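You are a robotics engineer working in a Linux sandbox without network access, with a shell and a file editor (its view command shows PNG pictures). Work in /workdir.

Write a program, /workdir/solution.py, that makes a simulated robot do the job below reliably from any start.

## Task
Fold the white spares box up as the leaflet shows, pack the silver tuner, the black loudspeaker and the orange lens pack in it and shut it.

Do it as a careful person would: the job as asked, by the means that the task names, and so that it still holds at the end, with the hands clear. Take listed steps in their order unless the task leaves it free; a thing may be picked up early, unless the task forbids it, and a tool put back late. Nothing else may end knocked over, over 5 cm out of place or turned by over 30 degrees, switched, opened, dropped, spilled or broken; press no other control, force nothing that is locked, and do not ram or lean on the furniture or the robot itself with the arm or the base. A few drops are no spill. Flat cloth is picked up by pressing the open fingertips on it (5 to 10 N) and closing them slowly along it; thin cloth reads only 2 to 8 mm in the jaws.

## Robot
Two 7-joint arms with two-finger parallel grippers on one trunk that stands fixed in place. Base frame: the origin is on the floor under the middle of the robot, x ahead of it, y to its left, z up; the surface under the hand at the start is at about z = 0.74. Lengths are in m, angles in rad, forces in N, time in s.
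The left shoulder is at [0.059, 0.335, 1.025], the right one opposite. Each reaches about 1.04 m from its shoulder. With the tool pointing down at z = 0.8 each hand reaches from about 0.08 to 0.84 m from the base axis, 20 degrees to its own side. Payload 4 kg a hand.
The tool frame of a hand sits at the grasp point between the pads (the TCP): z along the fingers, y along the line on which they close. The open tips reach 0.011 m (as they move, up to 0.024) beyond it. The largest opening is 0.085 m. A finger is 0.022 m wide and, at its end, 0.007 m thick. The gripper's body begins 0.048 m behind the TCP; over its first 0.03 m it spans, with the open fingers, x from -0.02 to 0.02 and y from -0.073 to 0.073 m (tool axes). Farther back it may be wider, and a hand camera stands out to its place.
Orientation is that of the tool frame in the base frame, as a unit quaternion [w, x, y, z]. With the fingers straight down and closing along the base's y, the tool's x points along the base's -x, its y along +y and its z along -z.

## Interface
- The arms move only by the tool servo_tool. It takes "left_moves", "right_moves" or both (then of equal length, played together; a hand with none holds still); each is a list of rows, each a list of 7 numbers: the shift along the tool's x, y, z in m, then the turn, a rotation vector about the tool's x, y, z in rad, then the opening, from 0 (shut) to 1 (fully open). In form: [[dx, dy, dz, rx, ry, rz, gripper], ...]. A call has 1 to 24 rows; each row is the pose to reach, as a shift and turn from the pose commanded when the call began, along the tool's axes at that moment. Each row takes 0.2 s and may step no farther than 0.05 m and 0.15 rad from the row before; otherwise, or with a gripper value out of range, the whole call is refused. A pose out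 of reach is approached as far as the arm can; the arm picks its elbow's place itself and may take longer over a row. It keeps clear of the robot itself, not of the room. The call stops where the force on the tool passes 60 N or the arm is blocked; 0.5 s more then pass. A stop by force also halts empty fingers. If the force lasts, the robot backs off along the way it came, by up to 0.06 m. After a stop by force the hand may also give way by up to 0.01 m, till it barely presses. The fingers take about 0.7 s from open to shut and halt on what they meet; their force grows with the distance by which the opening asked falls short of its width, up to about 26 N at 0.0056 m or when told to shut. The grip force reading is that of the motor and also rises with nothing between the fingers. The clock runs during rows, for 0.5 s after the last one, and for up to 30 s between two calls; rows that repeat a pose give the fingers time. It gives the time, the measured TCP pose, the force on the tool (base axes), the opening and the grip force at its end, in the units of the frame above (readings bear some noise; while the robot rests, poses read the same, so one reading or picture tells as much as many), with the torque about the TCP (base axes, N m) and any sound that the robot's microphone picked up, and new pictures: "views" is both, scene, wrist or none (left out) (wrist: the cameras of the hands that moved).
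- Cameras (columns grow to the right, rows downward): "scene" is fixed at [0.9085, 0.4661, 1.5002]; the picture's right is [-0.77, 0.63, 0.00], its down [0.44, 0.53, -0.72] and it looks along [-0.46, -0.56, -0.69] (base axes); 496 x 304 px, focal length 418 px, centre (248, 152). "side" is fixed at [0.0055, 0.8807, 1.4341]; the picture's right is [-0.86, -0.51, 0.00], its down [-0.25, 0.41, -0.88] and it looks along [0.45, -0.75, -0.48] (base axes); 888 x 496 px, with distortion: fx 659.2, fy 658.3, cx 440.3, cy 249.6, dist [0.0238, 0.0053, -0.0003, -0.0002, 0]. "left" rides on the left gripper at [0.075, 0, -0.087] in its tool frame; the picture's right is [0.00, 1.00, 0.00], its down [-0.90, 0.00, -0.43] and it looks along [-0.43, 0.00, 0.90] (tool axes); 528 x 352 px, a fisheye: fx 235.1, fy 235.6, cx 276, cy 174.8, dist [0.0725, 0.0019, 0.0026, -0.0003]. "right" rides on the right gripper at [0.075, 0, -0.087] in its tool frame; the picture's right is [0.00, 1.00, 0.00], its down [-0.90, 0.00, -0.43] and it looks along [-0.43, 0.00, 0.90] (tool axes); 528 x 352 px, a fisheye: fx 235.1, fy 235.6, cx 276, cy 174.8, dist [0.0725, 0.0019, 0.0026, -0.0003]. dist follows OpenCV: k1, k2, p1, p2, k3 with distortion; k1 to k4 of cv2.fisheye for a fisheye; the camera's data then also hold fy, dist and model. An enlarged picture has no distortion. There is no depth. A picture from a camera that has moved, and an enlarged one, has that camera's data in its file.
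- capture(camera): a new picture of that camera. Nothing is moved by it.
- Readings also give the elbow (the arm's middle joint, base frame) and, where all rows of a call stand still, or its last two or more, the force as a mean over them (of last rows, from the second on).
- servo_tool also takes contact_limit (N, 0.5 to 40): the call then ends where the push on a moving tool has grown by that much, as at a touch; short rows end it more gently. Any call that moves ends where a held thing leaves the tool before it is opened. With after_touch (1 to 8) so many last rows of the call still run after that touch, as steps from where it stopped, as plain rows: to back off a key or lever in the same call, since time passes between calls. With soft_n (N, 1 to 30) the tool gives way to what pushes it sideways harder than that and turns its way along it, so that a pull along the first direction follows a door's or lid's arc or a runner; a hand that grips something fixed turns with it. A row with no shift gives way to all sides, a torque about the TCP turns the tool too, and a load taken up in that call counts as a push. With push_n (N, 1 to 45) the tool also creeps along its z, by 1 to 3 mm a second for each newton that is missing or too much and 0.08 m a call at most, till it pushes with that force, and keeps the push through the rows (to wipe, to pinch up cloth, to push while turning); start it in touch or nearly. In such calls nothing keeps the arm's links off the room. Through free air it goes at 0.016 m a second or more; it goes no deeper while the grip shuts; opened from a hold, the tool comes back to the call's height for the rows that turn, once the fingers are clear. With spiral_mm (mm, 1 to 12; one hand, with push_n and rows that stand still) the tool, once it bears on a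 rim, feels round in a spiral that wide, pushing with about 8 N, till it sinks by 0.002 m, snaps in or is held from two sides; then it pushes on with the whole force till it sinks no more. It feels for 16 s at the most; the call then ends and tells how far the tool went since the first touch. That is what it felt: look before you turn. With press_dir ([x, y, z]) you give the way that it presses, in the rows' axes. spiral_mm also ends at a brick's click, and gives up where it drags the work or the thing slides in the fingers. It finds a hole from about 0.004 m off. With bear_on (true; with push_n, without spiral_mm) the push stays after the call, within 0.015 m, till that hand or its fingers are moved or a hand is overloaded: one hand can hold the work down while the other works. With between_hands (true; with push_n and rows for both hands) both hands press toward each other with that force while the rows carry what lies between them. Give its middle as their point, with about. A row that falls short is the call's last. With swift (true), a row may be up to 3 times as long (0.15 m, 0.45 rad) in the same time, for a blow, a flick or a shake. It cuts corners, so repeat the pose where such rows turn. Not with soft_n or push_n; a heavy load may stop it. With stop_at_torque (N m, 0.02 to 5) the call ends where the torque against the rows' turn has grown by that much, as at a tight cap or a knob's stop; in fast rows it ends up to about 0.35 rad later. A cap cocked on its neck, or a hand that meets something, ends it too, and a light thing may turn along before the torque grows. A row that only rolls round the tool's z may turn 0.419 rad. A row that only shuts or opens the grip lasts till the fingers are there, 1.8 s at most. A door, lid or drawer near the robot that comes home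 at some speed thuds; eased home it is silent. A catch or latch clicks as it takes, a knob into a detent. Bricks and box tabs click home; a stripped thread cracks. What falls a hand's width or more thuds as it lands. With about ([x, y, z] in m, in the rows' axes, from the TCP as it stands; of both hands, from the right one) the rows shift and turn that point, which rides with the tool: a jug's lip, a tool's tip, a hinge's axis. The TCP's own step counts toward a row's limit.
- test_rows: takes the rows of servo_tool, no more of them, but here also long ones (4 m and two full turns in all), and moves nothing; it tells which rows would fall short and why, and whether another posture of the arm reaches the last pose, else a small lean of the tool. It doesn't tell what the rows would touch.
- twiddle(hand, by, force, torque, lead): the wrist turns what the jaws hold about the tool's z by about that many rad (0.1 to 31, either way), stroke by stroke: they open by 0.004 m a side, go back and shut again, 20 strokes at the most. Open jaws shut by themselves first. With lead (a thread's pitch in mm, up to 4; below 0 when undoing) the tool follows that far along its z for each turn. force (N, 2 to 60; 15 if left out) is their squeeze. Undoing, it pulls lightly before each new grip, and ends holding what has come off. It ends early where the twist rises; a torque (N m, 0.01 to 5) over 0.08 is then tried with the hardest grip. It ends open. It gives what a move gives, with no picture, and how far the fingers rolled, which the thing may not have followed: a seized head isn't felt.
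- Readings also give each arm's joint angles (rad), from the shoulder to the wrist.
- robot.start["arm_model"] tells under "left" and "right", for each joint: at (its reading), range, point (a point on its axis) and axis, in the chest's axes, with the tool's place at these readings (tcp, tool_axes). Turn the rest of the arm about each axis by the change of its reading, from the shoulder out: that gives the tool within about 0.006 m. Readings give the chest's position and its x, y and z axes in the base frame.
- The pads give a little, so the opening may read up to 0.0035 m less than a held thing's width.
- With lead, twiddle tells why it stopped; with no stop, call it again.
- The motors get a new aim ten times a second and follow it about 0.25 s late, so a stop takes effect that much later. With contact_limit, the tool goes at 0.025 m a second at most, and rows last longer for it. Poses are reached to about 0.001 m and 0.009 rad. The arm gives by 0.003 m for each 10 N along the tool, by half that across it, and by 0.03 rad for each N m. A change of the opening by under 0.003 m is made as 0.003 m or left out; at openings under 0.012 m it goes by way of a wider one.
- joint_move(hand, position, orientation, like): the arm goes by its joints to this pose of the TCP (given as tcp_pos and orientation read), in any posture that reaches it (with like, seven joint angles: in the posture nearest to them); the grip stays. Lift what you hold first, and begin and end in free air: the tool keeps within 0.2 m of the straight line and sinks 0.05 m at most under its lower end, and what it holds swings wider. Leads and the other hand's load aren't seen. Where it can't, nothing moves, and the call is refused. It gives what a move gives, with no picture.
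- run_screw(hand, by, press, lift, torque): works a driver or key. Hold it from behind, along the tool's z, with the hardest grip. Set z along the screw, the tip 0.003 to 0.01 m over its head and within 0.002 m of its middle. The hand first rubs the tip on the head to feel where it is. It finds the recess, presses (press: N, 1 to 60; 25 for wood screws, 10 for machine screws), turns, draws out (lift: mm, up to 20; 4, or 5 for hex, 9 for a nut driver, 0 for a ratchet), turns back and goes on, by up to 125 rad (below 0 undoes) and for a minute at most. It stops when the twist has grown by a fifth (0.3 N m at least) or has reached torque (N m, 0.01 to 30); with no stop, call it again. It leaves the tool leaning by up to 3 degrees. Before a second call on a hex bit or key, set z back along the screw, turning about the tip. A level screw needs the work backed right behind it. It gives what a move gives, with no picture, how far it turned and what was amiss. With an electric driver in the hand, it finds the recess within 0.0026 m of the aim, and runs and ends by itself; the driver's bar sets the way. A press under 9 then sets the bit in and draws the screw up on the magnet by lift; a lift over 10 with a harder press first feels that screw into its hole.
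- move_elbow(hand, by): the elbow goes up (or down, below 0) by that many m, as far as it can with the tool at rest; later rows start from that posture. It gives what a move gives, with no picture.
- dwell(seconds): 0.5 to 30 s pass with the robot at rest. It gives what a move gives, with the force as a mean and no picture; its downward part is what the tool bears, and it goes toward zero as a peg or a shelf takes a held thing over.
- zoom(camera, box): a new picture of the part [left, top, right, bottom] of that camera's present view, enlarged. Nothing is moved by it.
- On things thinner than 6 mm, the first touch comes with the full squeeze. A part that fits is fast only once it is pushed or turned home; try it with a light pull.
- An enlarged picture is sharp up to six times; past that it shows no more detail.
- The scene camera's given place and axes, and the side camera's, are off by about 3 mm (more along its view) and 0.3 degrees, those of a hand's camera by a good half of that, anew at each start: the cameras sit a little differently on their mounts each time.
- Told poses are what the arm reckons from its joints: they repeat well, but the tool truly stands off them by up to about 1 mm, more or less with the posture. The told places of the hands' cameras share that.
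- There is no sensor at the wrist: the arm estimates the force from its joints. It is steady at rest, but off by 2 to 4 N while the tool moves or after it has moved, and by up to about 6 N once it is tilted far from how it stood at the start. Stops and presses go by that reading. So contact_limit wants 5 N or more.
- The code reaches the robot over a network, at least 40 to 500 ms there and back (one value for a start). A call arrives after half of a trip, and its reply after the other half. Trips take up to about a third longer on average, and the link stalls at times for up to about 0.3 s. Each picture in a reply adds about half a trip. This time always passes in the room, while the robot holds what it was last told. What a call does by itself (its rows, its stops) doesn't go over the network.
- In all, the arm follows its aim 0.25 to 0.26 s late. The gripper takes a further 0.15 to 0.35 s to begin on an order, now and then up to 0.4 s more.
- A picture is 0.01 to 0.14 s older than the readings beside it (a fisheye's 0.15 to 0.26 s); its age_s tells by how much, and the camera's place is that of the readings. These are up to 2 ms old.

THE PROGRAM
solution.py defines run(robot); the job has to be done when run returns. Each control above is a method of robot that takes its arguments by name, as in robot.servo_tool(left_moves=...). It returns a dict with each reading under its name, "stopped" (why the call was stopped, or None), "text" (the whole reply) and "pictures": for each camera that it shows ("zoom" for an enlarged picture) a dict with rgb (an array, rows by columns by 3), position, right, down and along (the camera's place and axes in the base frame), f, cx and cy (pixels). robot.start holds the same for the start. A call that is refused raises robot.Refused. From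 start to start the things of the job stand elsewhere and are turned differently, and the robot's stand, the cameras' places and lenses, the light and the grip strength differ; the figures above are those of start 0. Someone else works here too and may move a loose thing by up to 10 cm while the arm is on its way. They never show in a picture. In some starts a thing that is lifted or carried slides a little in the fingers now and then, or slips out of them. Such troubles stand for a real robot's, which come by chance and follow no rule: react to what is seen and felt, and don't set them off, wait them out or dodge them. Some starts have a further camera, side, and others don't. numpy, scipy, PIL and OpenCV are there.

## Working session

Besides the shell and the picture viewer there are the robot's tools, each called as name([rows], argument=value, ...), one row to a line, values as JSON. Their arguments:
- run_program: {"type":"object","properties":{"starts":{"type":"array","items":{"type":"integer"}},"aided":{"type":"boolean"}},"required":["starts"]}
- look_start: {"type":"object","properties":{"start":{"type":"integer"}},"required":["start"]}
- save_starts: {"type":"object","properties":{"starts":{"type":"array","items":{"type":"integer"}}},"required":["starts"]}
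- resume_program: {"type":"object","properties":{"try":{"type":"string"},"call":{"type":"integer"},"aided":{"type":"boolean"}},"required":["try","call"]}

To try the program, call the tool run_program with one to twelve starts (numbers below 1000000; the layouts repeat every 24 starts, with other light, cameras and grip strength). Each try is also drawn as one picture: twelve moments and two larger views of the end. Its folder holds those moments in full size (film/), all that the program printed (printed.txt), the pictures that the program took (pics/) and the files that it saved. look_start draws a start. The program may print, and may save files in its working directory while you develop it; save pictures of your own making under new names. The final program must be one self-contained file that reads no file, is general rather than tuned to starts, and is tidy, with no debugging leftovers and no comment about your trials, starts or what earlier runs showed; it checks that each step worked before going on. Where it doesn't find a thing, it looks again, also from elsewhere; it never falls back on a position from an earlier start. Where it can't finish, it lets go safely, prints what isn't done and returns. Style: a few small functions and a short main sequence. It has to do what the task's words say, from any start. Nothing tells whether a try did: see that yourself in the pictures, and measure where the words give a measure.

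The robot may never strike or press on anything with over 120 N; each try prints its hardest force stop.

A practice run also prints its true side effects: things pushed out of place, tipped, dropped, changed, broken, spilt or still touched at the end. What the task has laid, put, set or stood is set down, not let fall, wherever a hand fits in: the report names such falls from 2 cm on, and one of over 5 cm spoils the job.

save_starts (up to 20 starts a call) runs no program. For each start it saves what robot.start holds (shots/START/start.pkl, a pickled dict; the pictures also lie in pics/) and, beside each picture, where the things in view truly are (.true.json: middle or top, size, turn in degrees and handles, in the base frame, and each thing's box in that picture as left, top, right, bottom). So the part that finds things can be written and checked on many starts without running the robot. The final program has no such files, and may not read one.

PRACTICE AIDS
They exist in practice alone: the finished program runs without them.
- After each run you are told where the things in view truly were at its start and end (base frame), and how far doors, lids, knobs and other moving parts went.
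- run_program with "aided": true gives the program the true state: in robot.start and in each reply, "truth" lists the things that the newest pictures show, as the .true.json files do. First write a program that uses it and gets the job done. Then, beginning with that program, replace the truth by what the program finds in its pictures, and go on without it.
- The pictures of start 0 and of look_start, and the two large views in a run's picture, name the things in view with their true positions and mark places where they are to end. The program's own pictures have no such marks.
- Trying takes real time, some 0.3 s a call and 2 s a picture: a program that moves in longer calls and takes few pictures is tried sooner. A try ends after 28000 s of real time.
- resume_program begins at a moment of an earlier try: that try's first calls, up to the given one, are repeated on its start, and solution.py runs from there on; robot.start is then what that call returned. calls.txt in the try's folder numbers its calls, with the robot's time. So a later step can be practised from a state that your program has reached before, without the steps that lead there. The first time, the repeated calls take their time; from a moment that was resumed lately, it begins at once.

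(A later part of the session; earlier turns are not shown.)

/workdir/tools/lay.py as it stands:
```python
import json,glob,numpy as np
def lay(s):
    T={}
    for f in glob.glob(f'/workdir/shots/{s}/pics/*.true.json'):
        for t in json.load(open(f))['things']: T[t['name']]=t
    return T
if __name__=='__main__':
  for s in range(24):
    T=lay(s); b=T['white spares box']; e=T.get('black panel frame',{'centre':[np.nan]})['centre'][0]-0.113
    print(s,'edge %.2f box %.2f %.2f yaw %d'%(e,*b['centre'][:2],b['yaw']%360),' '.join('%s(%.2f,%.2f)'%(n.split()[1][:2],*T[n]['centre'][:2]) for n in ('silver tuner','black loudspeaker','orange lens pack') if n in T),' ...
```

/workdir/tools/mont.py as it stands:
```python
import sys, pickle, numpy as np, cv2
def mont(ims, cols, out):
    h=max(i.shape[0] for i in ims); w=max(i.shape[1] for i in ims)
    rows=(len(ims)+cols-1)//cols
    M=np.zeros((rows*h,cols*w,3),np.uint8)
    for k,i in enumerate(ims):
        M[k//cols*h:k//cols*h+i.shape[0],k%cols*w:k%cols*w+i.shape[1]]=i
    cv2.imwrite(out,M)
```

```bash
cd /workdir; ls; cat lib0.py
```

```text
e.py
lib0.py
ops.py
pics
runs
shots
solution.py
start0
tools
view
import numpy as np, cv2, json, re
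from scipy.spatial.transform import Rotation as Rot
HANDS = ("left", "right")
rad = np.radians

def rot(axis, deg):
    return Rot.from_euler(axis, deg, degrees=True).as_matrix()

DOWN = np.diag([-1.0, 1, -1])

def reach(g):
    return np.sqrt(0.05715**2 - (0.0425 * g - 0.0049)**2) - 0.0326

class Rig:
    def __init__(s, robot):
        s.robot = robot; s.r = robot.start; s.cmd = {}; s.grip = {}; s.n = 0
        s.T = {}; s.said = {}; s.strict = True
        for h in HANDS:
            s.cmd[h] = s.pose(h); s.grip[h] = min(1.0, s.r[h + "_gripper_width"] / 0.085)
            if s.grip[h] < 0.03: s.grip[h] = 0.0
        s.note()
    def pose(s, h):
        q = s.r[h + "_orientation"]
        return np.array(s.r[h + "_tcp_pos"]), Rot.from_quat([q[1], q[2], q[3], q[0]]).as_matrix()
    def note(s):
        s.fresh = set()
        for t in s.r.get("truth") or []:
            n = t["name"].replace("white spares box", "").strip() or "box"
            s.T[n] = t; s.fresh.add(n)
    def call(s, name, **k):
        r = getattr(s.robot, name)(**k); s.n += 1
        if "left_tcp_pos" in r: s.r = r
        else: s.r = dict(s.r, truth=r.get("truth"))
        s.note()
        return r
    def move(s, left=None, right=None, step=0.04, turn=0.13, **opt):
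        """each: list of (p, R, g) waypoints"""
        ways = {h: w for h, w in (("left", left), ("right", right)) if w}
        rows = {h: [] for h in ways}
        last = {h: (*s.cmd[h], s.grip[h]) for h in ways}
        for i in range(max(map(len, ways.values()))):
            nxt = {h: w[min(i, len(w) - 1)] for h, w in ways.items()}
            w = {h: Rot.from_matrix(last[h][1].T @ nxt[h][1]).as_rotvec() for h in ways}
            n = max(int(max(np.linalg.norm(nxt[h][0] - last[h][0]) / step, np.linalg.norm(w[h]) / turn)) + 1 for h in ways)
            for h in ways:
                for k in range(1, n + 1):
                    rows[h].append((last[h][0] + (nxt[h][0] - last[h][0]) * k / n, last[h][1] @ Rot.from_rotvec(w[h] * k / n).as_matrix(), nxt[h][2]))
            last = nxt
        N = len(next(iter(rows.values())))
        i = again = 0
        while i < N:
            j = min(N, i + 24)
            for h in ways:
                for k in range(i, j):
                    if Rot.from_matrix(s.cmd[h][1].T @ rows[h][k][1]).magnitude() > 2.0: j = k; break
            a = {}
            for h in ways:
                p0, R0 = s.cmd[h]
                a[h + "_moves"] = [[*map(float, R0.T @ (p - p0)), *map(float, Rot.from_matrix(R0.T @ R).as_rotvec()), float(g)] for p, R, g in rows[h][i:j]]
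            r = s.call("servo_tool", **a, **opt)
            for h in ways:
                s.cmd[h] = rows[h][j - 1][:2]; s.grip[h] = rows[h][j - 1][2]
                if r["stopped"] or "push_n" in opt or "out of reach" in r["text"]: s.cmd[h] = s.pose(h)
            if r["stopped"] and "left the tool" in r["stopped"] and again < 4:
                again += 1; print("   > slip")
                k = int(re.search(r"stopped in row (\d+)", r["text"]).group(1))
                for h in HANDS:
                    if h not in ways:
                        ways[h] = 1; rows[h] = [(*s.cmd[h], s.grip[h])] * N
                    s.cmd[h] = s.pose(h)
                i += k - 1
                continue
            if r["stopped"] or "out of reach" in r["text"]:
                for h in HANDS: s.cmd[h] = s.pose(h)
                if "out of reach" in r["text"] and s.strict: raise RuntimeError([l for l in r["text"].split("\n") if "out of reach" in l])
                break
            i = j
        for l in r["text"].split("\n"):
            if not l.startswith(("time", "left_", "right_", "chest", "left joints", "right joints")) and l.strip(): print("   >", l.split("; the commanded")[0][:200])
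        return r
    def frame(s, c, yaw):
        s.c = np.array([c[0], c[1], 0.74]); s.B = rot("z", yaw)
    def at(s, tip, R, g=0.0):
        """tip in box mm; R in box frame"""
        Rw = s.B @ R
        return s.c + s.B @ np.array(tip, float) / 1000 - Rw[:, 2] * reach(g), Rw, g
    def tip(s, h):
        p, R = s.pose(h)
        return s.B.T @ (p + R[:, 2] * reach(s.grip[h]) - s.c) * 1000
    def show(s, tag, *names):
        b = s.T.get("box")
        out = f"[{s.n}] {s.r['time']:.0f}s {tag}: "
        for h in HANDS:
            out += f"{h[0].upper()}{np.round(s.tip(h), 1).tolist()} F{np.round(s.B.T @ s.r[h + '_contact_force'], 0).astype(int).tolist()} "
        if b:
            d = s.B.T @ (np.array(b["centre"]) - s.c) * 1000
            out += f"box{np.round(d).astype(int).tolist()} y{b['yaw']:.0f} t{b['tilt']} "
        for n, t in s.T.items():
            if "now" in t and n in s.fresh and (abs(t["now"] - s.said.get(n, 0)) > 1.5 or n in names):
                s.said[n] = t["now"]
                out += f"{''.join(w[0] for w in n.split()).upper()}={t['now']:.0f} "
        print(out)

def tool(yaw=0, lean=0, towards=0):
    """box-frame tool orientation: yaw 0 has the camera on the box's +x side; the wrist leans toward the box azimuth `towards`"""
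    ax = np.array([-np.sin(rad(towards)), np.cos(rad(towards)), 0])
    return Rot.from_rotvec(ax * rad(lean)).as_matrix() @ rot("z", yaw + 180) @ DOWN

def project(c, P):
    d = np.asarray(P, float) - c["position"]
    x, y, z = d @ c["right"], d @ c["down"], d @ c["along"]
    if c.get("model") == "fisheye":
        r = np.hypot(x, y) + 1e-12; t = np.arctan2(r, z); k = c["dist"]
        s = t * (1 + k[0] * t**2 + k[1] * t**4 + k[2] * t**6 + k[3] * t**8) / r
        u, v = x * s, y * s
    else:
        u, v = x / z, y / z
    return np.stack([c["cx"] + c["f"] * u, c["cy"] + c.get("fy", c["f"]) * v], -1)

CAMS = {"scene": None}
def peek(g, cam, pt, size):
    if cam in HANDS:
        p, R = g.pose(cam)
        c = dict(position=p + R @ [0.075, 0, -0.087], right=R[:, 1], down=R @ [-0.903, 0, -0.43], along=R @ [-0.43, 0, 0.903], f=235.1, cx=276, cy=175, model="fisheye", dist=[0.0725, 0.0019, 0.0026, -0.0003]); W, H = 528, 352
    elif cam in g.robot.start.get("pictures", {}):
        c = g.robot.start["pictures"][cam]; H, W = c["rgb"].shape[:2]
    else:
        c = g.robot.capture(camera=cam)["pictures"][cam]; H, W = c["rgb"].shape[:2]
        g.robot.start.setdefault("pictures", {})[cam] = c
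    P = g.c + g.B @ np.array(pt, float) / 1000
    u, v = project(c, P); w = size / 2000 * c["f"] / np.linalg.norm(P - c["position"]); h = w * H / W
    try:
        g.call("zoom", camera=cam, box=[int(max(0, u - w)), int(max(0, v - h)), int(min(W, u + w)), int(min(H, v + h))])
    except Exception as e:
        print("peek", cam, str(e)[:80])

PIV = {"box": (0, 0), "right side": (86.5, 0), "left side": (-86.5, 0), "front wall": (0, -81.5), "back wall": (0, 81.5)}
def reframe(g):
    A, Bq = [], []
    for n, p in PIV.items():
        if n in g.fresh:
            A.append(np.array(p) / 1000); Bq.append(g.T[n].get("pivot", g.T[n]["centre"])[:2])
    A, Bq = np.array(A), np.array(Bq)
    a, b = A - A.mean(0), Bq - Bq.mean(0)
    yaw = np.arctan2((a[:, 0] * b[:, 1] - a[:, 1] * b[:, 0]).sum(), (a * b).sum()) if len(A) > 2 else rad(g.T["box"]["yaw"])
    R = rot("z", np.degrees(yaw))[:2, :2]
    g.frame(Bq.mean(0) - R @ A.mean(0), np.degrees(yaw))

def put(g, pt, R, grip, off):
    """pose that has the tool point `off` (mm from the middle of the tips) at box point pt"""
    return g.at(np.array(pt, float) - R @ np.array(off, float), R, grip)
```

```bash
cd /workdir; cat ops.py; echo -------; cat e.py; echo ------; sed -n '/^def run/,$p' runs/025_start0/solution.py; ls runs
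```

```text
def unit(az):
    return np.array([np.cos(rad(az)), np.sin(rad(az)), 0.0])
UP = np.array([0, 0, 1.0])
OTHER = {"left": "right", "right": "left"}
TIP = np.array([[x, y, 0.0] for x in (-11, 11) for y in (-7, 7)])

def touch(g, pt, R, push=(0, 0, 0)):
    """closed fingertips with their leading lowest edge at pt"""
    s = TIP @ R.T @ (np.array(push) - UP)
    w = np.exp((s - s.max()) / 1.0)
    return put(g, pt, R, 0, w @ TIP / w.sum())

def yaw_of(g, h):
    """unwrapped box-frame yaw of the camera side"""
    x = g.B.T @ g.cmd[h][1]
    z = -x[:, 2]; ax = np.cross(UP, z); n = np.linalg.norm(ax)
    U = Rot.from_rotvec(ax / max(n, 1e-9) * np.arcsin(min(n, 1))).as_matrix().T @ x
    a = np.degrees(np.arctan2(U[1, 0], U[0, 0]))
    return wrap(h, a)

def wrap(h, a):
    return (a + 35) % 360 - 35 if h == "left" else (a - 35) % 360 + 35 - 360

def transit(g, h, pose, z=110):
    """waypoints: up, over (rolling the allowed way), down to pose"""
    p0, R0 = g.cmd[h]; p1, R1, grip = pose
    top = 0.74 + z / 1000 + 0.024
    a = np.array([p0[0], p0[1], max(p0[2], top)]); b = np.array([p1[0], p1[1], max(p1[2], top)])
    y0 = yaw_of(g, h); g.cmd[h] = (p1, R1); y1 = yaw_of(g, h); g.cmd[h] = (p0, R0)
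    S0, S1 = R0 @ (g.B @ tool(y0)).T, R1 @ (g.B @ tool(y1)).T
    w0, w1 = Rot.from_matrix(S0).as_rotvec(), Rot.from_matrix(S1).as_rotvec()
    out = [(a, R0, g.grip[h])]
    for t in (0.25, 0.5, 0.75, 1):
        out.append((a + (b - a) * t, Rot.from_rotvec(w0 + (w1 - w0) * t).as_matrix() @ g.B @ tool(y0 + (y1 - y0) * t), grip))
    return out + [pose]

def park(g, h):
    s = 1 if h == "left" else -1
    return g.at([0, -s * 260, 150], tool(yaw_of(g, h)))

class Hold:
    def __init__(s, g, h, xy, towards, yaw, lean=40, depth=20):
        s.g, s.h, s.xy, s.R, s.depth = g, h, np.array([*xy, 0.0]), tool(yaw, lean, towards), depth
    def pose(s, shift=(0, 0, 0), z=None):
        return touch(s.g, s.xy + shift + UP * (3 - s.depth if z is None else z), s.R)
    def press(s):
        s.g.move(**{s.h: [s.pose(z=4), s.pose(), s.pose()]}, step=0.02)

def both(g, h, ws, hold, hs, **k):
    return g.move(**{h: ws, hold.h: hs}, **k)

def lift_edge(g, h, hold, mid, az, length, R, name, over=9, top=36):
    """mid: point on the hinge line; az: outward direction"""
    n = unit(az); mid = np.array([*mid, 0.0])
    P = lambda r, z: touch(g, mid + n * r + UP * z, R, -n)
    g.move(**{h: [P(length + 8, 6), P(length + 7, -2)]}, step=0.01); g.show("low", name)
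    c = hold.pose(n * over * 0.8)
    both(g, h, [P(length - over, -3), P(length - over, -3)], hold, [c, c], step=0.008); g.show("in", name)
    r = length - over
    ws = [P(r * np.cos(rad(a)), r * np.sin(rad(a))) for a in np.linspace(0, top, 5)[1:]]
    g.move(**{h: ws}, step=0.006); g.show("up", name)
    both(g, h, [P(length + 8, r * np.sin(rad(top)) - 4)], hold, [hold.pose()], step=0.01); g.show("rel", name)

def fold_over(g, h, hold, mid, az, length, R, name, to, r=39):
    n = unit(az); mid = np.array([*mid, 0.0])
    P = lambda r, z: touch(g, mid + n * r + UP * z, R, -n)
    ws = [P(length + 7, 0.5), P(length - 3, 0.5), P(length - 6, 6), P(length - 10, 13), P(length - 18, 19)]
    g.move(**{h: ws}, step=0.008); g.show("p2", name)
    arc = [P(r * np.cos(rad(a)) + 1.5 * np.sin(rad(a)), 1.4 + r * np.sin(rad(a)) - 1.5 * np.cos(rad(a))) for a in np.linspace(50, to, 7)]
    g.move(**{h: arc + arc[-1:]}, step=0.012); g.show("over", name)
    for i in range(7):
        if np.linalg.norm(arc[-1][0] - g.pose(h)[0]) < 0.0012: break
        seek(g, h, arc[-1], 1, 35); g.show("seek", name)
    g.move(**{h: arc[::-1][:6] + [P(40, 60)]}); g.show("rel", name)

def seek(g, h, pose, n=3, fmax=30, tol=0.001):
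    """press on till the measured pose is the wanted one"""
    p, R, grip = pose
    for i in range(n):
        err = p - g.pose(h)[0]
        if np.linalg.norm(err) < tol or np.linalg.norm(g.r[h + "_contact_force"]) > fmax: break
        g.move(**{h: [(g.cmd[h][0] + err, R, grip)] * 2})

def crush(g, h, mid, az, R, name, to=147, r=36, fmax=24, start=60):
    n = unit(az); mid = np.array([*mid, 0.0])
    P = lambda a: touch(g, mid + n * (r * np.cos(rad(a)) + 1.5 * np.sin(rad(a))) + UP * (1.4 + r * np.sin(rad(a)) - 1.5 * np.cos(rad(a))), R, -n)
    arc = [P(a) for a in np.linspace(start, to, 7)]
    g.move(**{h: arc + arc[-1:]}, step=0.02); g.show("over", name)
    for i in range(4):
        seek(g, h, arc[-1], 1, fmax); g.show("seek", name)
    g.move(**{h: arc[::-1][:6] + [(arc[1][0] + UP * 0.04, arc[1][1], 0)]}); g.show("rel", name)


def ear(g, h, sx, sy, R, name, to=165, r=42, z=9):
    """closed fingertips sweep the ear round its hinge"""
    body = (np.vstack([TIP, [[x, y, -15] for x in (-7, 7) for y in (-15, 15)]]) @ R.T)
    ws = []
    for a in [-55, -30] + list(np.linspace(0, to, 10)):
        d = np.array([-sx * np.sin(rad(a)), sy * np.cos(rad(a)), 0]); n = np.array([-sx * np.cos(rad(a)), -sy * np.sin(rad(a)), 0])
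        xh = 90
        k = np.exp((body @ n) / 2); lead = k @ body / k.sum()
        pt = np.array([sx * xh, sy * 78.3, 0]) + d * r - n * 1.5 - lead * [1, 1, 0]
        ws.append(g.at(pt + UP * (z - body[:4, 2].min()), R))
    g.move(**{h: transit(g, h, ws[0], 85)})
    g.move(**{h: ws[1:7]}, step=0.02); g.show("ear", name)
    g.move(**{h: ws[7:] + ws[-1:]}, step=0.02); g.show("ear", name)
    back = ws[:-6:-1]
    g.move(**{h: back + [(back[-1][0] + UP * 0.07, *back[-1][1:])]}); g.show("rel", name)

def chain(phi, th, r):
    """point on the inner wall's outer face (y, z)"""
    d = lambda a: np.array([-np.cos(rad(a)), np.sin(rad(a))])
    return np.array([-81.5, 1.4]) + 49 * d(phi) + 6.9 * d(phi + th / 2) + r * d(phi + th) + 1.5 * d(phi + th - 90)

def jaw(g, yz, lean, w, u, yaw=0, x=20):
    """the +y finger's tip (u mm from its pad) at yz"""
    R = rot("x", lean) @ tool(yaw, 15, 0); ax = np.array([0, np.cos(rad(lean)), np.sin(rad(lean))])
    return g.at(np.array([x, *yz]) - ax * (w / 2 + u), R, w / 85)

def roll_front(g, h, yaw=0, r=35):
    R = tool(90)
    P = lambda p: touch(g, [0, *p], R, (0, 1, 0))
    g.move(**{h: transit(g, h, P((-194, 15)), 60)})
    g.move(**{h: [P((-192, 6)), P((-190, -1.5)), P((-173.5, -2)), P((-173.5, -2))]}, step=0.008); g.show("in")
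    g.move(**{h: [P((-172.5, 14)), P((-168, 26)), P((-160, 36)), P((-150, 40)), P((-143, 40))]}, step=0.006); g.show("up")
    g.move(**{h: [P((-170, 25)), P((-195, 25))]}); g.show("rel")
    J = lambda p, w=46: jaw(g, p, 35, w, 5, yaw)
    g.move(**{h: [J((-192, 12), 0)]})
    g.move(**{h: [J((-172, 12), 0), J((-162, 36), 0), J((-150, 55), 20), J((-130, 68))]}, step=0.01); g.show("lift")
    ws = [J(chain(90 * t, 70 * t, r - 4)) for t in (0.55, 0.65, 0.75, 0.85)]
    g.move(**{h: ws + ws[-1:]}, step=0.015); g.show("raise")
    for y, z, lean in ((-53, 68, 35), (-49, 56, 30), (-48, 45, 22), (-50, 34, 14), (-56, 24, 7), (-65, 17, 3), (-70, 14, 0), (-72.5, 12, 0)):
        w = (y + 83.2 + lean / 20) / np.cos(rad(lean))
        pose = jaw(g, (y, z), lean, w, 0, yaw)
        g.move(**{h: [pose, pose]}, step=0.005); g.show(f"roll{y} w{w:.0f}/{g.r[h + '_gripper_width'] * 1000:.1f} {g.r[h + '_grip_force']}", "wall top", "inner wall")

def free(g, *hs):
    for h in hs:
        p, R = g.cmd[h]
        g.move(**{h: [(p + UP * 0.035, R, g.grip[h])] * 2}); g.cmd[h] = g.pose(h)
-------
def run(robot):
    g = Rig(robot); reframe(g); free(g, "right"); reframe(g)
    def S(t): g.show(t + " w%.1f f%.0f " % (g.r["left_gripper_width"] * 1000, g.r["left_grip_force"]) + str([g.T[n]["now"] for n in ("front wall", "wall top", "inner wall")]))
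    H = Hold(g, "right", (0, 40), 90, -270, lean=15)
    g.move(right=[H.pose(z=20)]); H.press(); reframe(g)
    roll_front(g, "left")
    g.move(left=[jaw(g, (-73, 12), 0, 10.2, 0)] * 3); S("pinch")
    R2 = tool(-225, 25, 135)
    g.move(right=transit(g, "right", touch(g, [-55, -76, 66], R2), 75)); reframe(g)
    for z in (54, 48, 42, 36, 30):
        g.move(right=[touch(g, [-55, -76, z], R2)] * 2); S("press")
    g.move(right=[touch(g, [-55, -76, 80], R2)] * 2); S("off")
    p, R = g.cmd["left"]
    g.move(left=[(p, R, 0.3)] * 3 + [(p + UP * 0.08, R, 0.3)]); S("open")
    peek(g, "right", [-45, -75, 10], 150)
------
def run(robot):
    g = Rig(robot); reframe(g)
    H = Hold(g, "right", (-25, 15), 110, -70); R = tool(0, 8, -90)
    g.move(right=transit(g, "right", H.pose(z=20)), left=transit(g, "left", touch(g, [146, 0, 20], R, (-1, 0, 0))))
    H.press(); reframe(g)
    lift_edge(g, "left", H, (86.5, 0), 0, 49.2, R, "right side"); reframe(g)
    fold_over(g, "left", H, (86.5, 0), 0, 49.2, R, "right side", 152)
    H2 = Hold(g, "left", (15, -25), -80, 100); R = tool(180, 8, 90); reframe(g)
    g.move(right=[H.pose(z=10), H.pose(z=90)])
    g.move(left=transit(g, "left", H2.pose(z=20)), right=transit(g, "right", touch(g, [-146, 0, 20], R, (1, 0, 0))))
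    H2.press(); g.show("hold"); reframe(g)
    lift_edge(g, "right", H2, (-86.5, 0), 180, 49.2, R, "left side"); reframe(g)
    fold_over(g, "right", H2, (-86.5, 0), 180, 49.2, R, "left side", 152); reframe(g)
    ear(g, "right", -1, 1, tool(-180, 8, 90), "left back ear"); reframe(g)
    ear(g, "right", 1, 1, tool(0, 8, 90), "right back ear"); reframe(g)
    g.move(left=[H2.pose(z=10), H2.pose(z=90)]); reframe(g)
    H = Hold(g, "right", (0, 35), 90, -270, lean=15)
    g.move(left=transit(g, "left", g.at([0, -170, 100], tool(0, 15, -90))))
    g.move(right=transit(g, "right", H.pose(z=20))); H.press(); g.show("hold"); reframe(g)
    ear(g, "left", 1, -1, tool(0, 8, -90), "right front ear"); reframe(g)
    ear(g, "left", -1, -1, tool(0, 15, -90), "left front ear"); reframe(g)
    g.move(right=[H.pose(z=10), H.pose(z=20)]); g.show("end")
003_start0
004_start0
005_start0
006_start0
007_start0
008_start0
009_start0
010_start0
011_start0
012_start0
013_start0
014_start0
015_start4
016_start4
017_start4
018_start0
019_start0
020_start0
021_start0
022_start0
023_start0
024_start0
025_start0
026_start0
027_start0
028_start0
029_start0
030_start0
031_start0
032_start0
```

View /workdir/start0/pics/000_side.png

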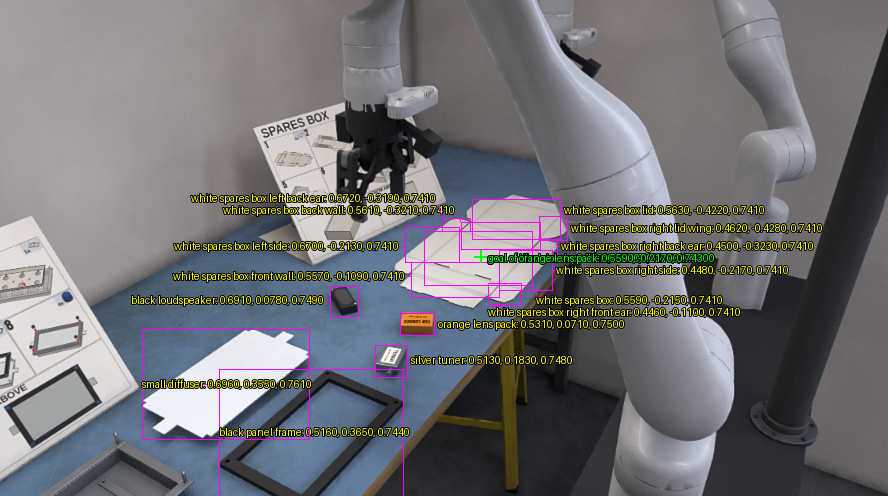

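```bash
cd /workdir; ls view tools runs/032_start0 runs/032_start0/pics; cat tools/zz.py; cat runs/032_start0/printed.txt | tail -40; python3 tools/lay.py
```

```text
runs/032_start0:
calls.txt
film
film.png
pics
printed.txt
solution.py

runs/032_start0/pics:
110_zoom.json
110_zoom.png

tools:
cam.py
lay.py
mont.py
pr.sh
zz.py

view:
a.png
b.png
m_left0.png
m_left1.png
m_right0.png
m_right1.png
m_scene0.png
m_scene1.png
import sys,glob; sys.path.insert(0,'/workdir/tools')
from mont import *
# zz.py [run] [cols] [width] [indices]
run=sorted(glob.glob('/workdir/runs/*'))[-1] if len(sys.argv)<2 or sys.argv[1]=='-' else glob.glob(f'/workdir/runs/{sys.argv[1]}*')[0]
cols=int(sys.argv[2]) if len(sys.argv)>2 else 3; W=int(sys.argv[3]) if len(sys.argv)>3 else 500
fs=[f for f in sorted(glob.glob(run+'/pics/*.png')) if '/000_' not in f]
if len(sys.argv)>4: fs=[fs[i] for i in eval(sys.argv[4])]
ims=[]
for f in fs:
    i=cv2.imread(f); i=cv2.resize(i,None,fx=W/i.shape[1],fy=W/i.shape[1],interpolation=cv2.INTER_AREA)
    i=((i/255.)**0.8*255).astype(np.uint8)
    cv2.putText(i,f.split('/')[-1][:-4],(3,14),0,0.45,(0,255,255)); ims.append(i)
print(run,len(fs)); mont(ims,cols,'/workdir/view/a.png')
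[5] 120s in: L[-1.2, -194.4, -0.4] F[4, -12, 7] R[-0.8, 29.4, 4.5] F[9, 2, 34] box[-1, 0, 1] y-179 t0 LFE=82 RBE=87 LBE=87 RS=80 LS=74 RFE=90 
[6] 123s up: L[-1.7, -156.8, 40.8] F[1, -4, 2] R[-1.6, 30.5, 4.4] F[8, 3, 34] box[-2, 0, 1] y-179 t0 FW=3 WT=30 IW=45 
[7] 124s rel: L[-0.3, -205.9, 25.2] F[0, -1, -1] R[-1.6, 30.5, 4.4] F[8, 3, 34] box[-2, 0, 1] y-179 t0 FW=1 WT=12 IW=19 
[9] 130s lift: L[19.4, -153.6, 52.2] F[1, -4, -3] R[-1.9, 30.5, 4.4] F[7, 3, 34] box[-2, 0, 1] y-179 t0 FW=30 WT=25 IW=35 
[10] 132s raise: L[19.2, -91.4, 64.4] F[-2, -1, 2] R[-1.9, 30.5, 4.4] F[7, 2, 33] box[-2, 0, 1] y-179 t0 FW=72 WT=28 IW=40 
[11] 134s roll-53 w39/40.0 0.6: L[19.3, -67.7, 59.4] F[-3, -1, 3] R[-2.0, 30.5, 4.4] F[7, 2, 34] box[-2, 0, 1] y-179 t0 LFE=98 FW=88 WT=28 IW=41 
[12] 135s roll-49 w41/40.8 3.9: L[19.4, -62.7, 52.8] F[-1, 0, 8] R[-2.0, 30.4, 4.4] F[7, 2, 33] box[-2, 0, 1] y-179 t0 LFE=106 LS=77 FW=92 WT=30 IW=49 RFE=104 
   > slip
[14] 137s roll-48 w39/39.5 4.5: L[19.0, -61.2, 51.1] F[1, -1, 16] R[-2.3, 31.2, 4.4] F[5, 4, 35] box[-3, 1, 1] y-179 t0 LFE=108 WT=27 IW=59 RFE=112 
[15] 138s roll-50 w35/37.2 9.9: L[18.9, -60.3, 52.0] F[3, -5, 28] R[-2.4, 31.1, 4.4] F[4, 4, 34] box[-3, 1, 1] y-179 t0 LS=80 WT=24 IW=66 
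[16] 140s roll-56 w28/34.1 23.2: L[18.9, -61.0, 52.4] F[6, -5, 37] R[-2.4, 31.1, 4.4] F[4, 4, 34] box[-3, 1, 1] y-179 t0 LFE=106 WT=19 IW=75 RFE=110 
[17] 141s roll-65 w18/33.3 22.1: L[18.8, -61.2, 51.8] F[6, -1, 41] R[-2.5, 31.2, 4.4] F[4, 3, 34] box[-3, 1, 1] y-179 t0 RS=82 WT=18 IW=78 
   > stops so far: 1
   > stopped in row 2 (left hand): the arm was blocked
[18] 143s roll-70 w13/30.7 14.9: L[17.9, -61.7, 52.8] F[0, -3, 2] R[-3.3, 31.9, 5.1] F[0, 1, 5] box[-4, 2, 1] y-179 t0 LFE=105 LS=82 WT=16 IW=83 
   > stops so far: 2
   > stopped in row 10 (left hand): the arm was blocked
[19] 146s roll-72.5 w11/28.1 19.7: L[16.9, -62.5, 51.6] F[0, -3, 4] R[-4.4, 33.1, 5.1] F[-1, 1, 4] box[-4, 3, 1] y-179 t0 LFE=103 RS=85 WT=14 IW=90 RFE=107 
   > slip
   > stops so far: 2
[21] 150s pinch w12.5 f11 [90.6, 51.5, 123.2]: L[20.2, -79.7, 11.0] F[2, 0, -1] R[-4.6, 32.8, 5.3] F[-1, 1, 1] box[-6, -4, 2] y-180 t0 LFE=90 RS=88 LS=88 FW=91 WT=52 IW=123 RFE=90 
   > stops so far: 2
   > slip
   > stops so far: 2
[24] 155s press w11.7 f3 [90.4, 55.8, 119.9]: L[28.0, -74.8, 12.6] F[2, -1, 0] R[-48.2, -83.1, 59.2] F[-2, 1, 1] box[0, 1, 2] y-179 t0 WT=56 IW=120 
   > stops so far: 2
[25] 156s press w11.7 f4 [90.4, 56.0, 119.8]: L[28.0, -74.7, 12.6] F[1, -1, -1] R[-48.1, -82.8, 58.8] F[1, 2, 9] box[0, 1, 2] y-179 t0 
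   > stops so far: 2
[26] 157s press w11.2 f4 [90.4, 57.5, 118.9]: L[27.9, -74.8, 12.6] F[0, -1, -2] R[-48.3, -83.3, 58.5] F[4, 3, 17] box[-1, 1, 2] y-178 t1 WT=58 
   > stops so far: 2
[27] 158s press w11.2 f2 [89.8, 69.8, 108.1]: L[27.8, -74.8, 12.5] F[-1, -1, -2] R[-48.7, -83.4, 57.3] F[6, 4, 25] box[-1, 1, 2] y-178 t1 WT=70 IW=108 
   > stops so far: 2
[28] 159s press w11.2 f3 [89.8, 69.8, 108.1]: L[27.6, -74.7, 12.5] F[-1, -1, -2] R[-48.8, -83.4, 57.1] F[8, 4, 33] box[-1, 1, 3] y-178 t1 
   > stops so far: 2
[29] 160s off w10.9 f2 [90.0, 65.7, 112.0]: L[28.5, -73.5, 12.7] F[1, 1, -1] R[-47.8, -83.5, 84.8] F[-3, -2, -1] box[0, 3, 1] y-179 t0 WT=66 IW=112 
   > stops so far: 2
[30] 163s open w26.5 f2 [88.6, 51.9, 105.6]: L[29.2, -74.1, 92.7] F[-1, 1, -2] R[-47.9, -82.9, 85.5] F[-1, -1, -1] box[9, -5, 60] y-174 t30 FW=89 WT=52 IW=106 
0 edge 0.40 box 0.56 -0.21 yaw 181 tu(0.51,0.18) lo(0.69,0.08) le(0.53,0.07) frame y 0.36
1 edge 0.40 box 0.62 -0.09 yaw 133 tu(0.62,0.16) lo(0.71,0.17) le(0.50,0.09) frame y 0.41
2 edge nan box 0.51 -0.28 yaw 188 tu(0.44,-0.00) lo(0.52,0.12) le(0.62,-0.03) frame y nan
3 edge nan box 0.56 -0.21 yaw 176 tu(0.44,0.09) lo(0.72,0.01) le(0.53,0.05) frame y nan
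4 edge 0.35 box 0.53 -0.11 yaw 152 tu(0.68,0.22) lo(0.48,0.15) le(0.57,0.15) frame y 0.41
5 edge 0.35 box 0.54 -0.27 yaw 147 tu(0.55,0.08) lo(0.69,-0.05) le(0.67,0.05) frame y 0.32
6 edge 0.30 box 0.53 -0.06 yaw 168 tu(0.39,0.23) lo(0.35,0.07) le(0.58,0.19) frame y 0.41
7 edge nan box 0.50 -0.18 yaw 142 tu(0.47,0.06) lo(0.56,0.12) le(0.68,0.07) frame y nan
8 edge 0.35 box 0.50 -0.18 yaw 207 tu(0.50,0.12) lo(0.40,0.14) le(0.69,0.03) frame y 0.36
9 edge 0.40 box 0.58 -0.06 yaw 198 tu(0.57,0.24) lo(0.79,0.24) le(0.71,0.13) frame y 0.41
10 edge 0.40 box 0.63 -0.09 yaw 190 tu(0.49,0.16) lo(0.46,0.23) le(0.73,0.12) frame y 0.47
11 edge 0.40 box 0.60 -0.20 yaw 153 tu(0.46,0.09) lo(0.53,0.17) le(0.80,0.07) frame y 0.36
12 edge nan box 0.49 -0.12 yaw 174 tu(0.49,0.13) lo(0.39,0.19) le(0.58,0.20) frame y nan
13 edge 0.35 box 0.57 -0.14 yaw 162 tu(0.46,0.19) lo(0.59,0.14) le(0.70,0.18) frame y 0.41
14 edge 0.45 box 0.60 -0.16 yaw 182 tu(0.69,0.13) lo(0.60,0.23) le(0.85,0.10) frame y 0.41
15 edge 0.35 box 0.48 -0.18 yaw 181 tu(0.73,-0.02) lo(0.44,0.07) le(0.63,0.02) frame y 0.27
16 edge 0.45 box 0.59 -0.10 yaw 156 tu(0.73,0.11) lo(0.59,0.15) le(0.87,0.02) frame y 0.32
17 edge 0.45 box 0.60 -0.18 yaw 218 tu(0.77,-0.06) lo(0.66,0.11) le(0.86,0.11) frame y 0.36
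18 edge 0.40 box 0.56 -0.05 yaw 168 tu(0.52,0.27) lo(0.68,0.18) le(0.46,0.18) frame y 0.47
19 edge 0.50 box 0.64 -0.21 yaw 194 tu(0.73,0.06) lo(0.81,0.14) le(0.63,0.02) frame y 0.36
20 edge nan box 0.56 -0.07 yaw 211 tu(0.47,0.21) lo(0.59,0.26) le(0.70,0.10) frame y nan
21 edge nan box 0.55 -0.11 yaw 194 tu(0.45,0.19) lo(0.66,0.11) le(0.59,0.28) frame y nan
22 edge 0.45 box 0.64 -0.14 yaw 182 tu(0.53,0.23) lo(0.67,0.17) le(0.76,0.20) frame y 0.41
23 edge 0.45 box 0.68 -0.29 yaw 171 tu(0.56,0.00) lo(0.76,0.00) le(0.54,0.08) frame y 0.27
```

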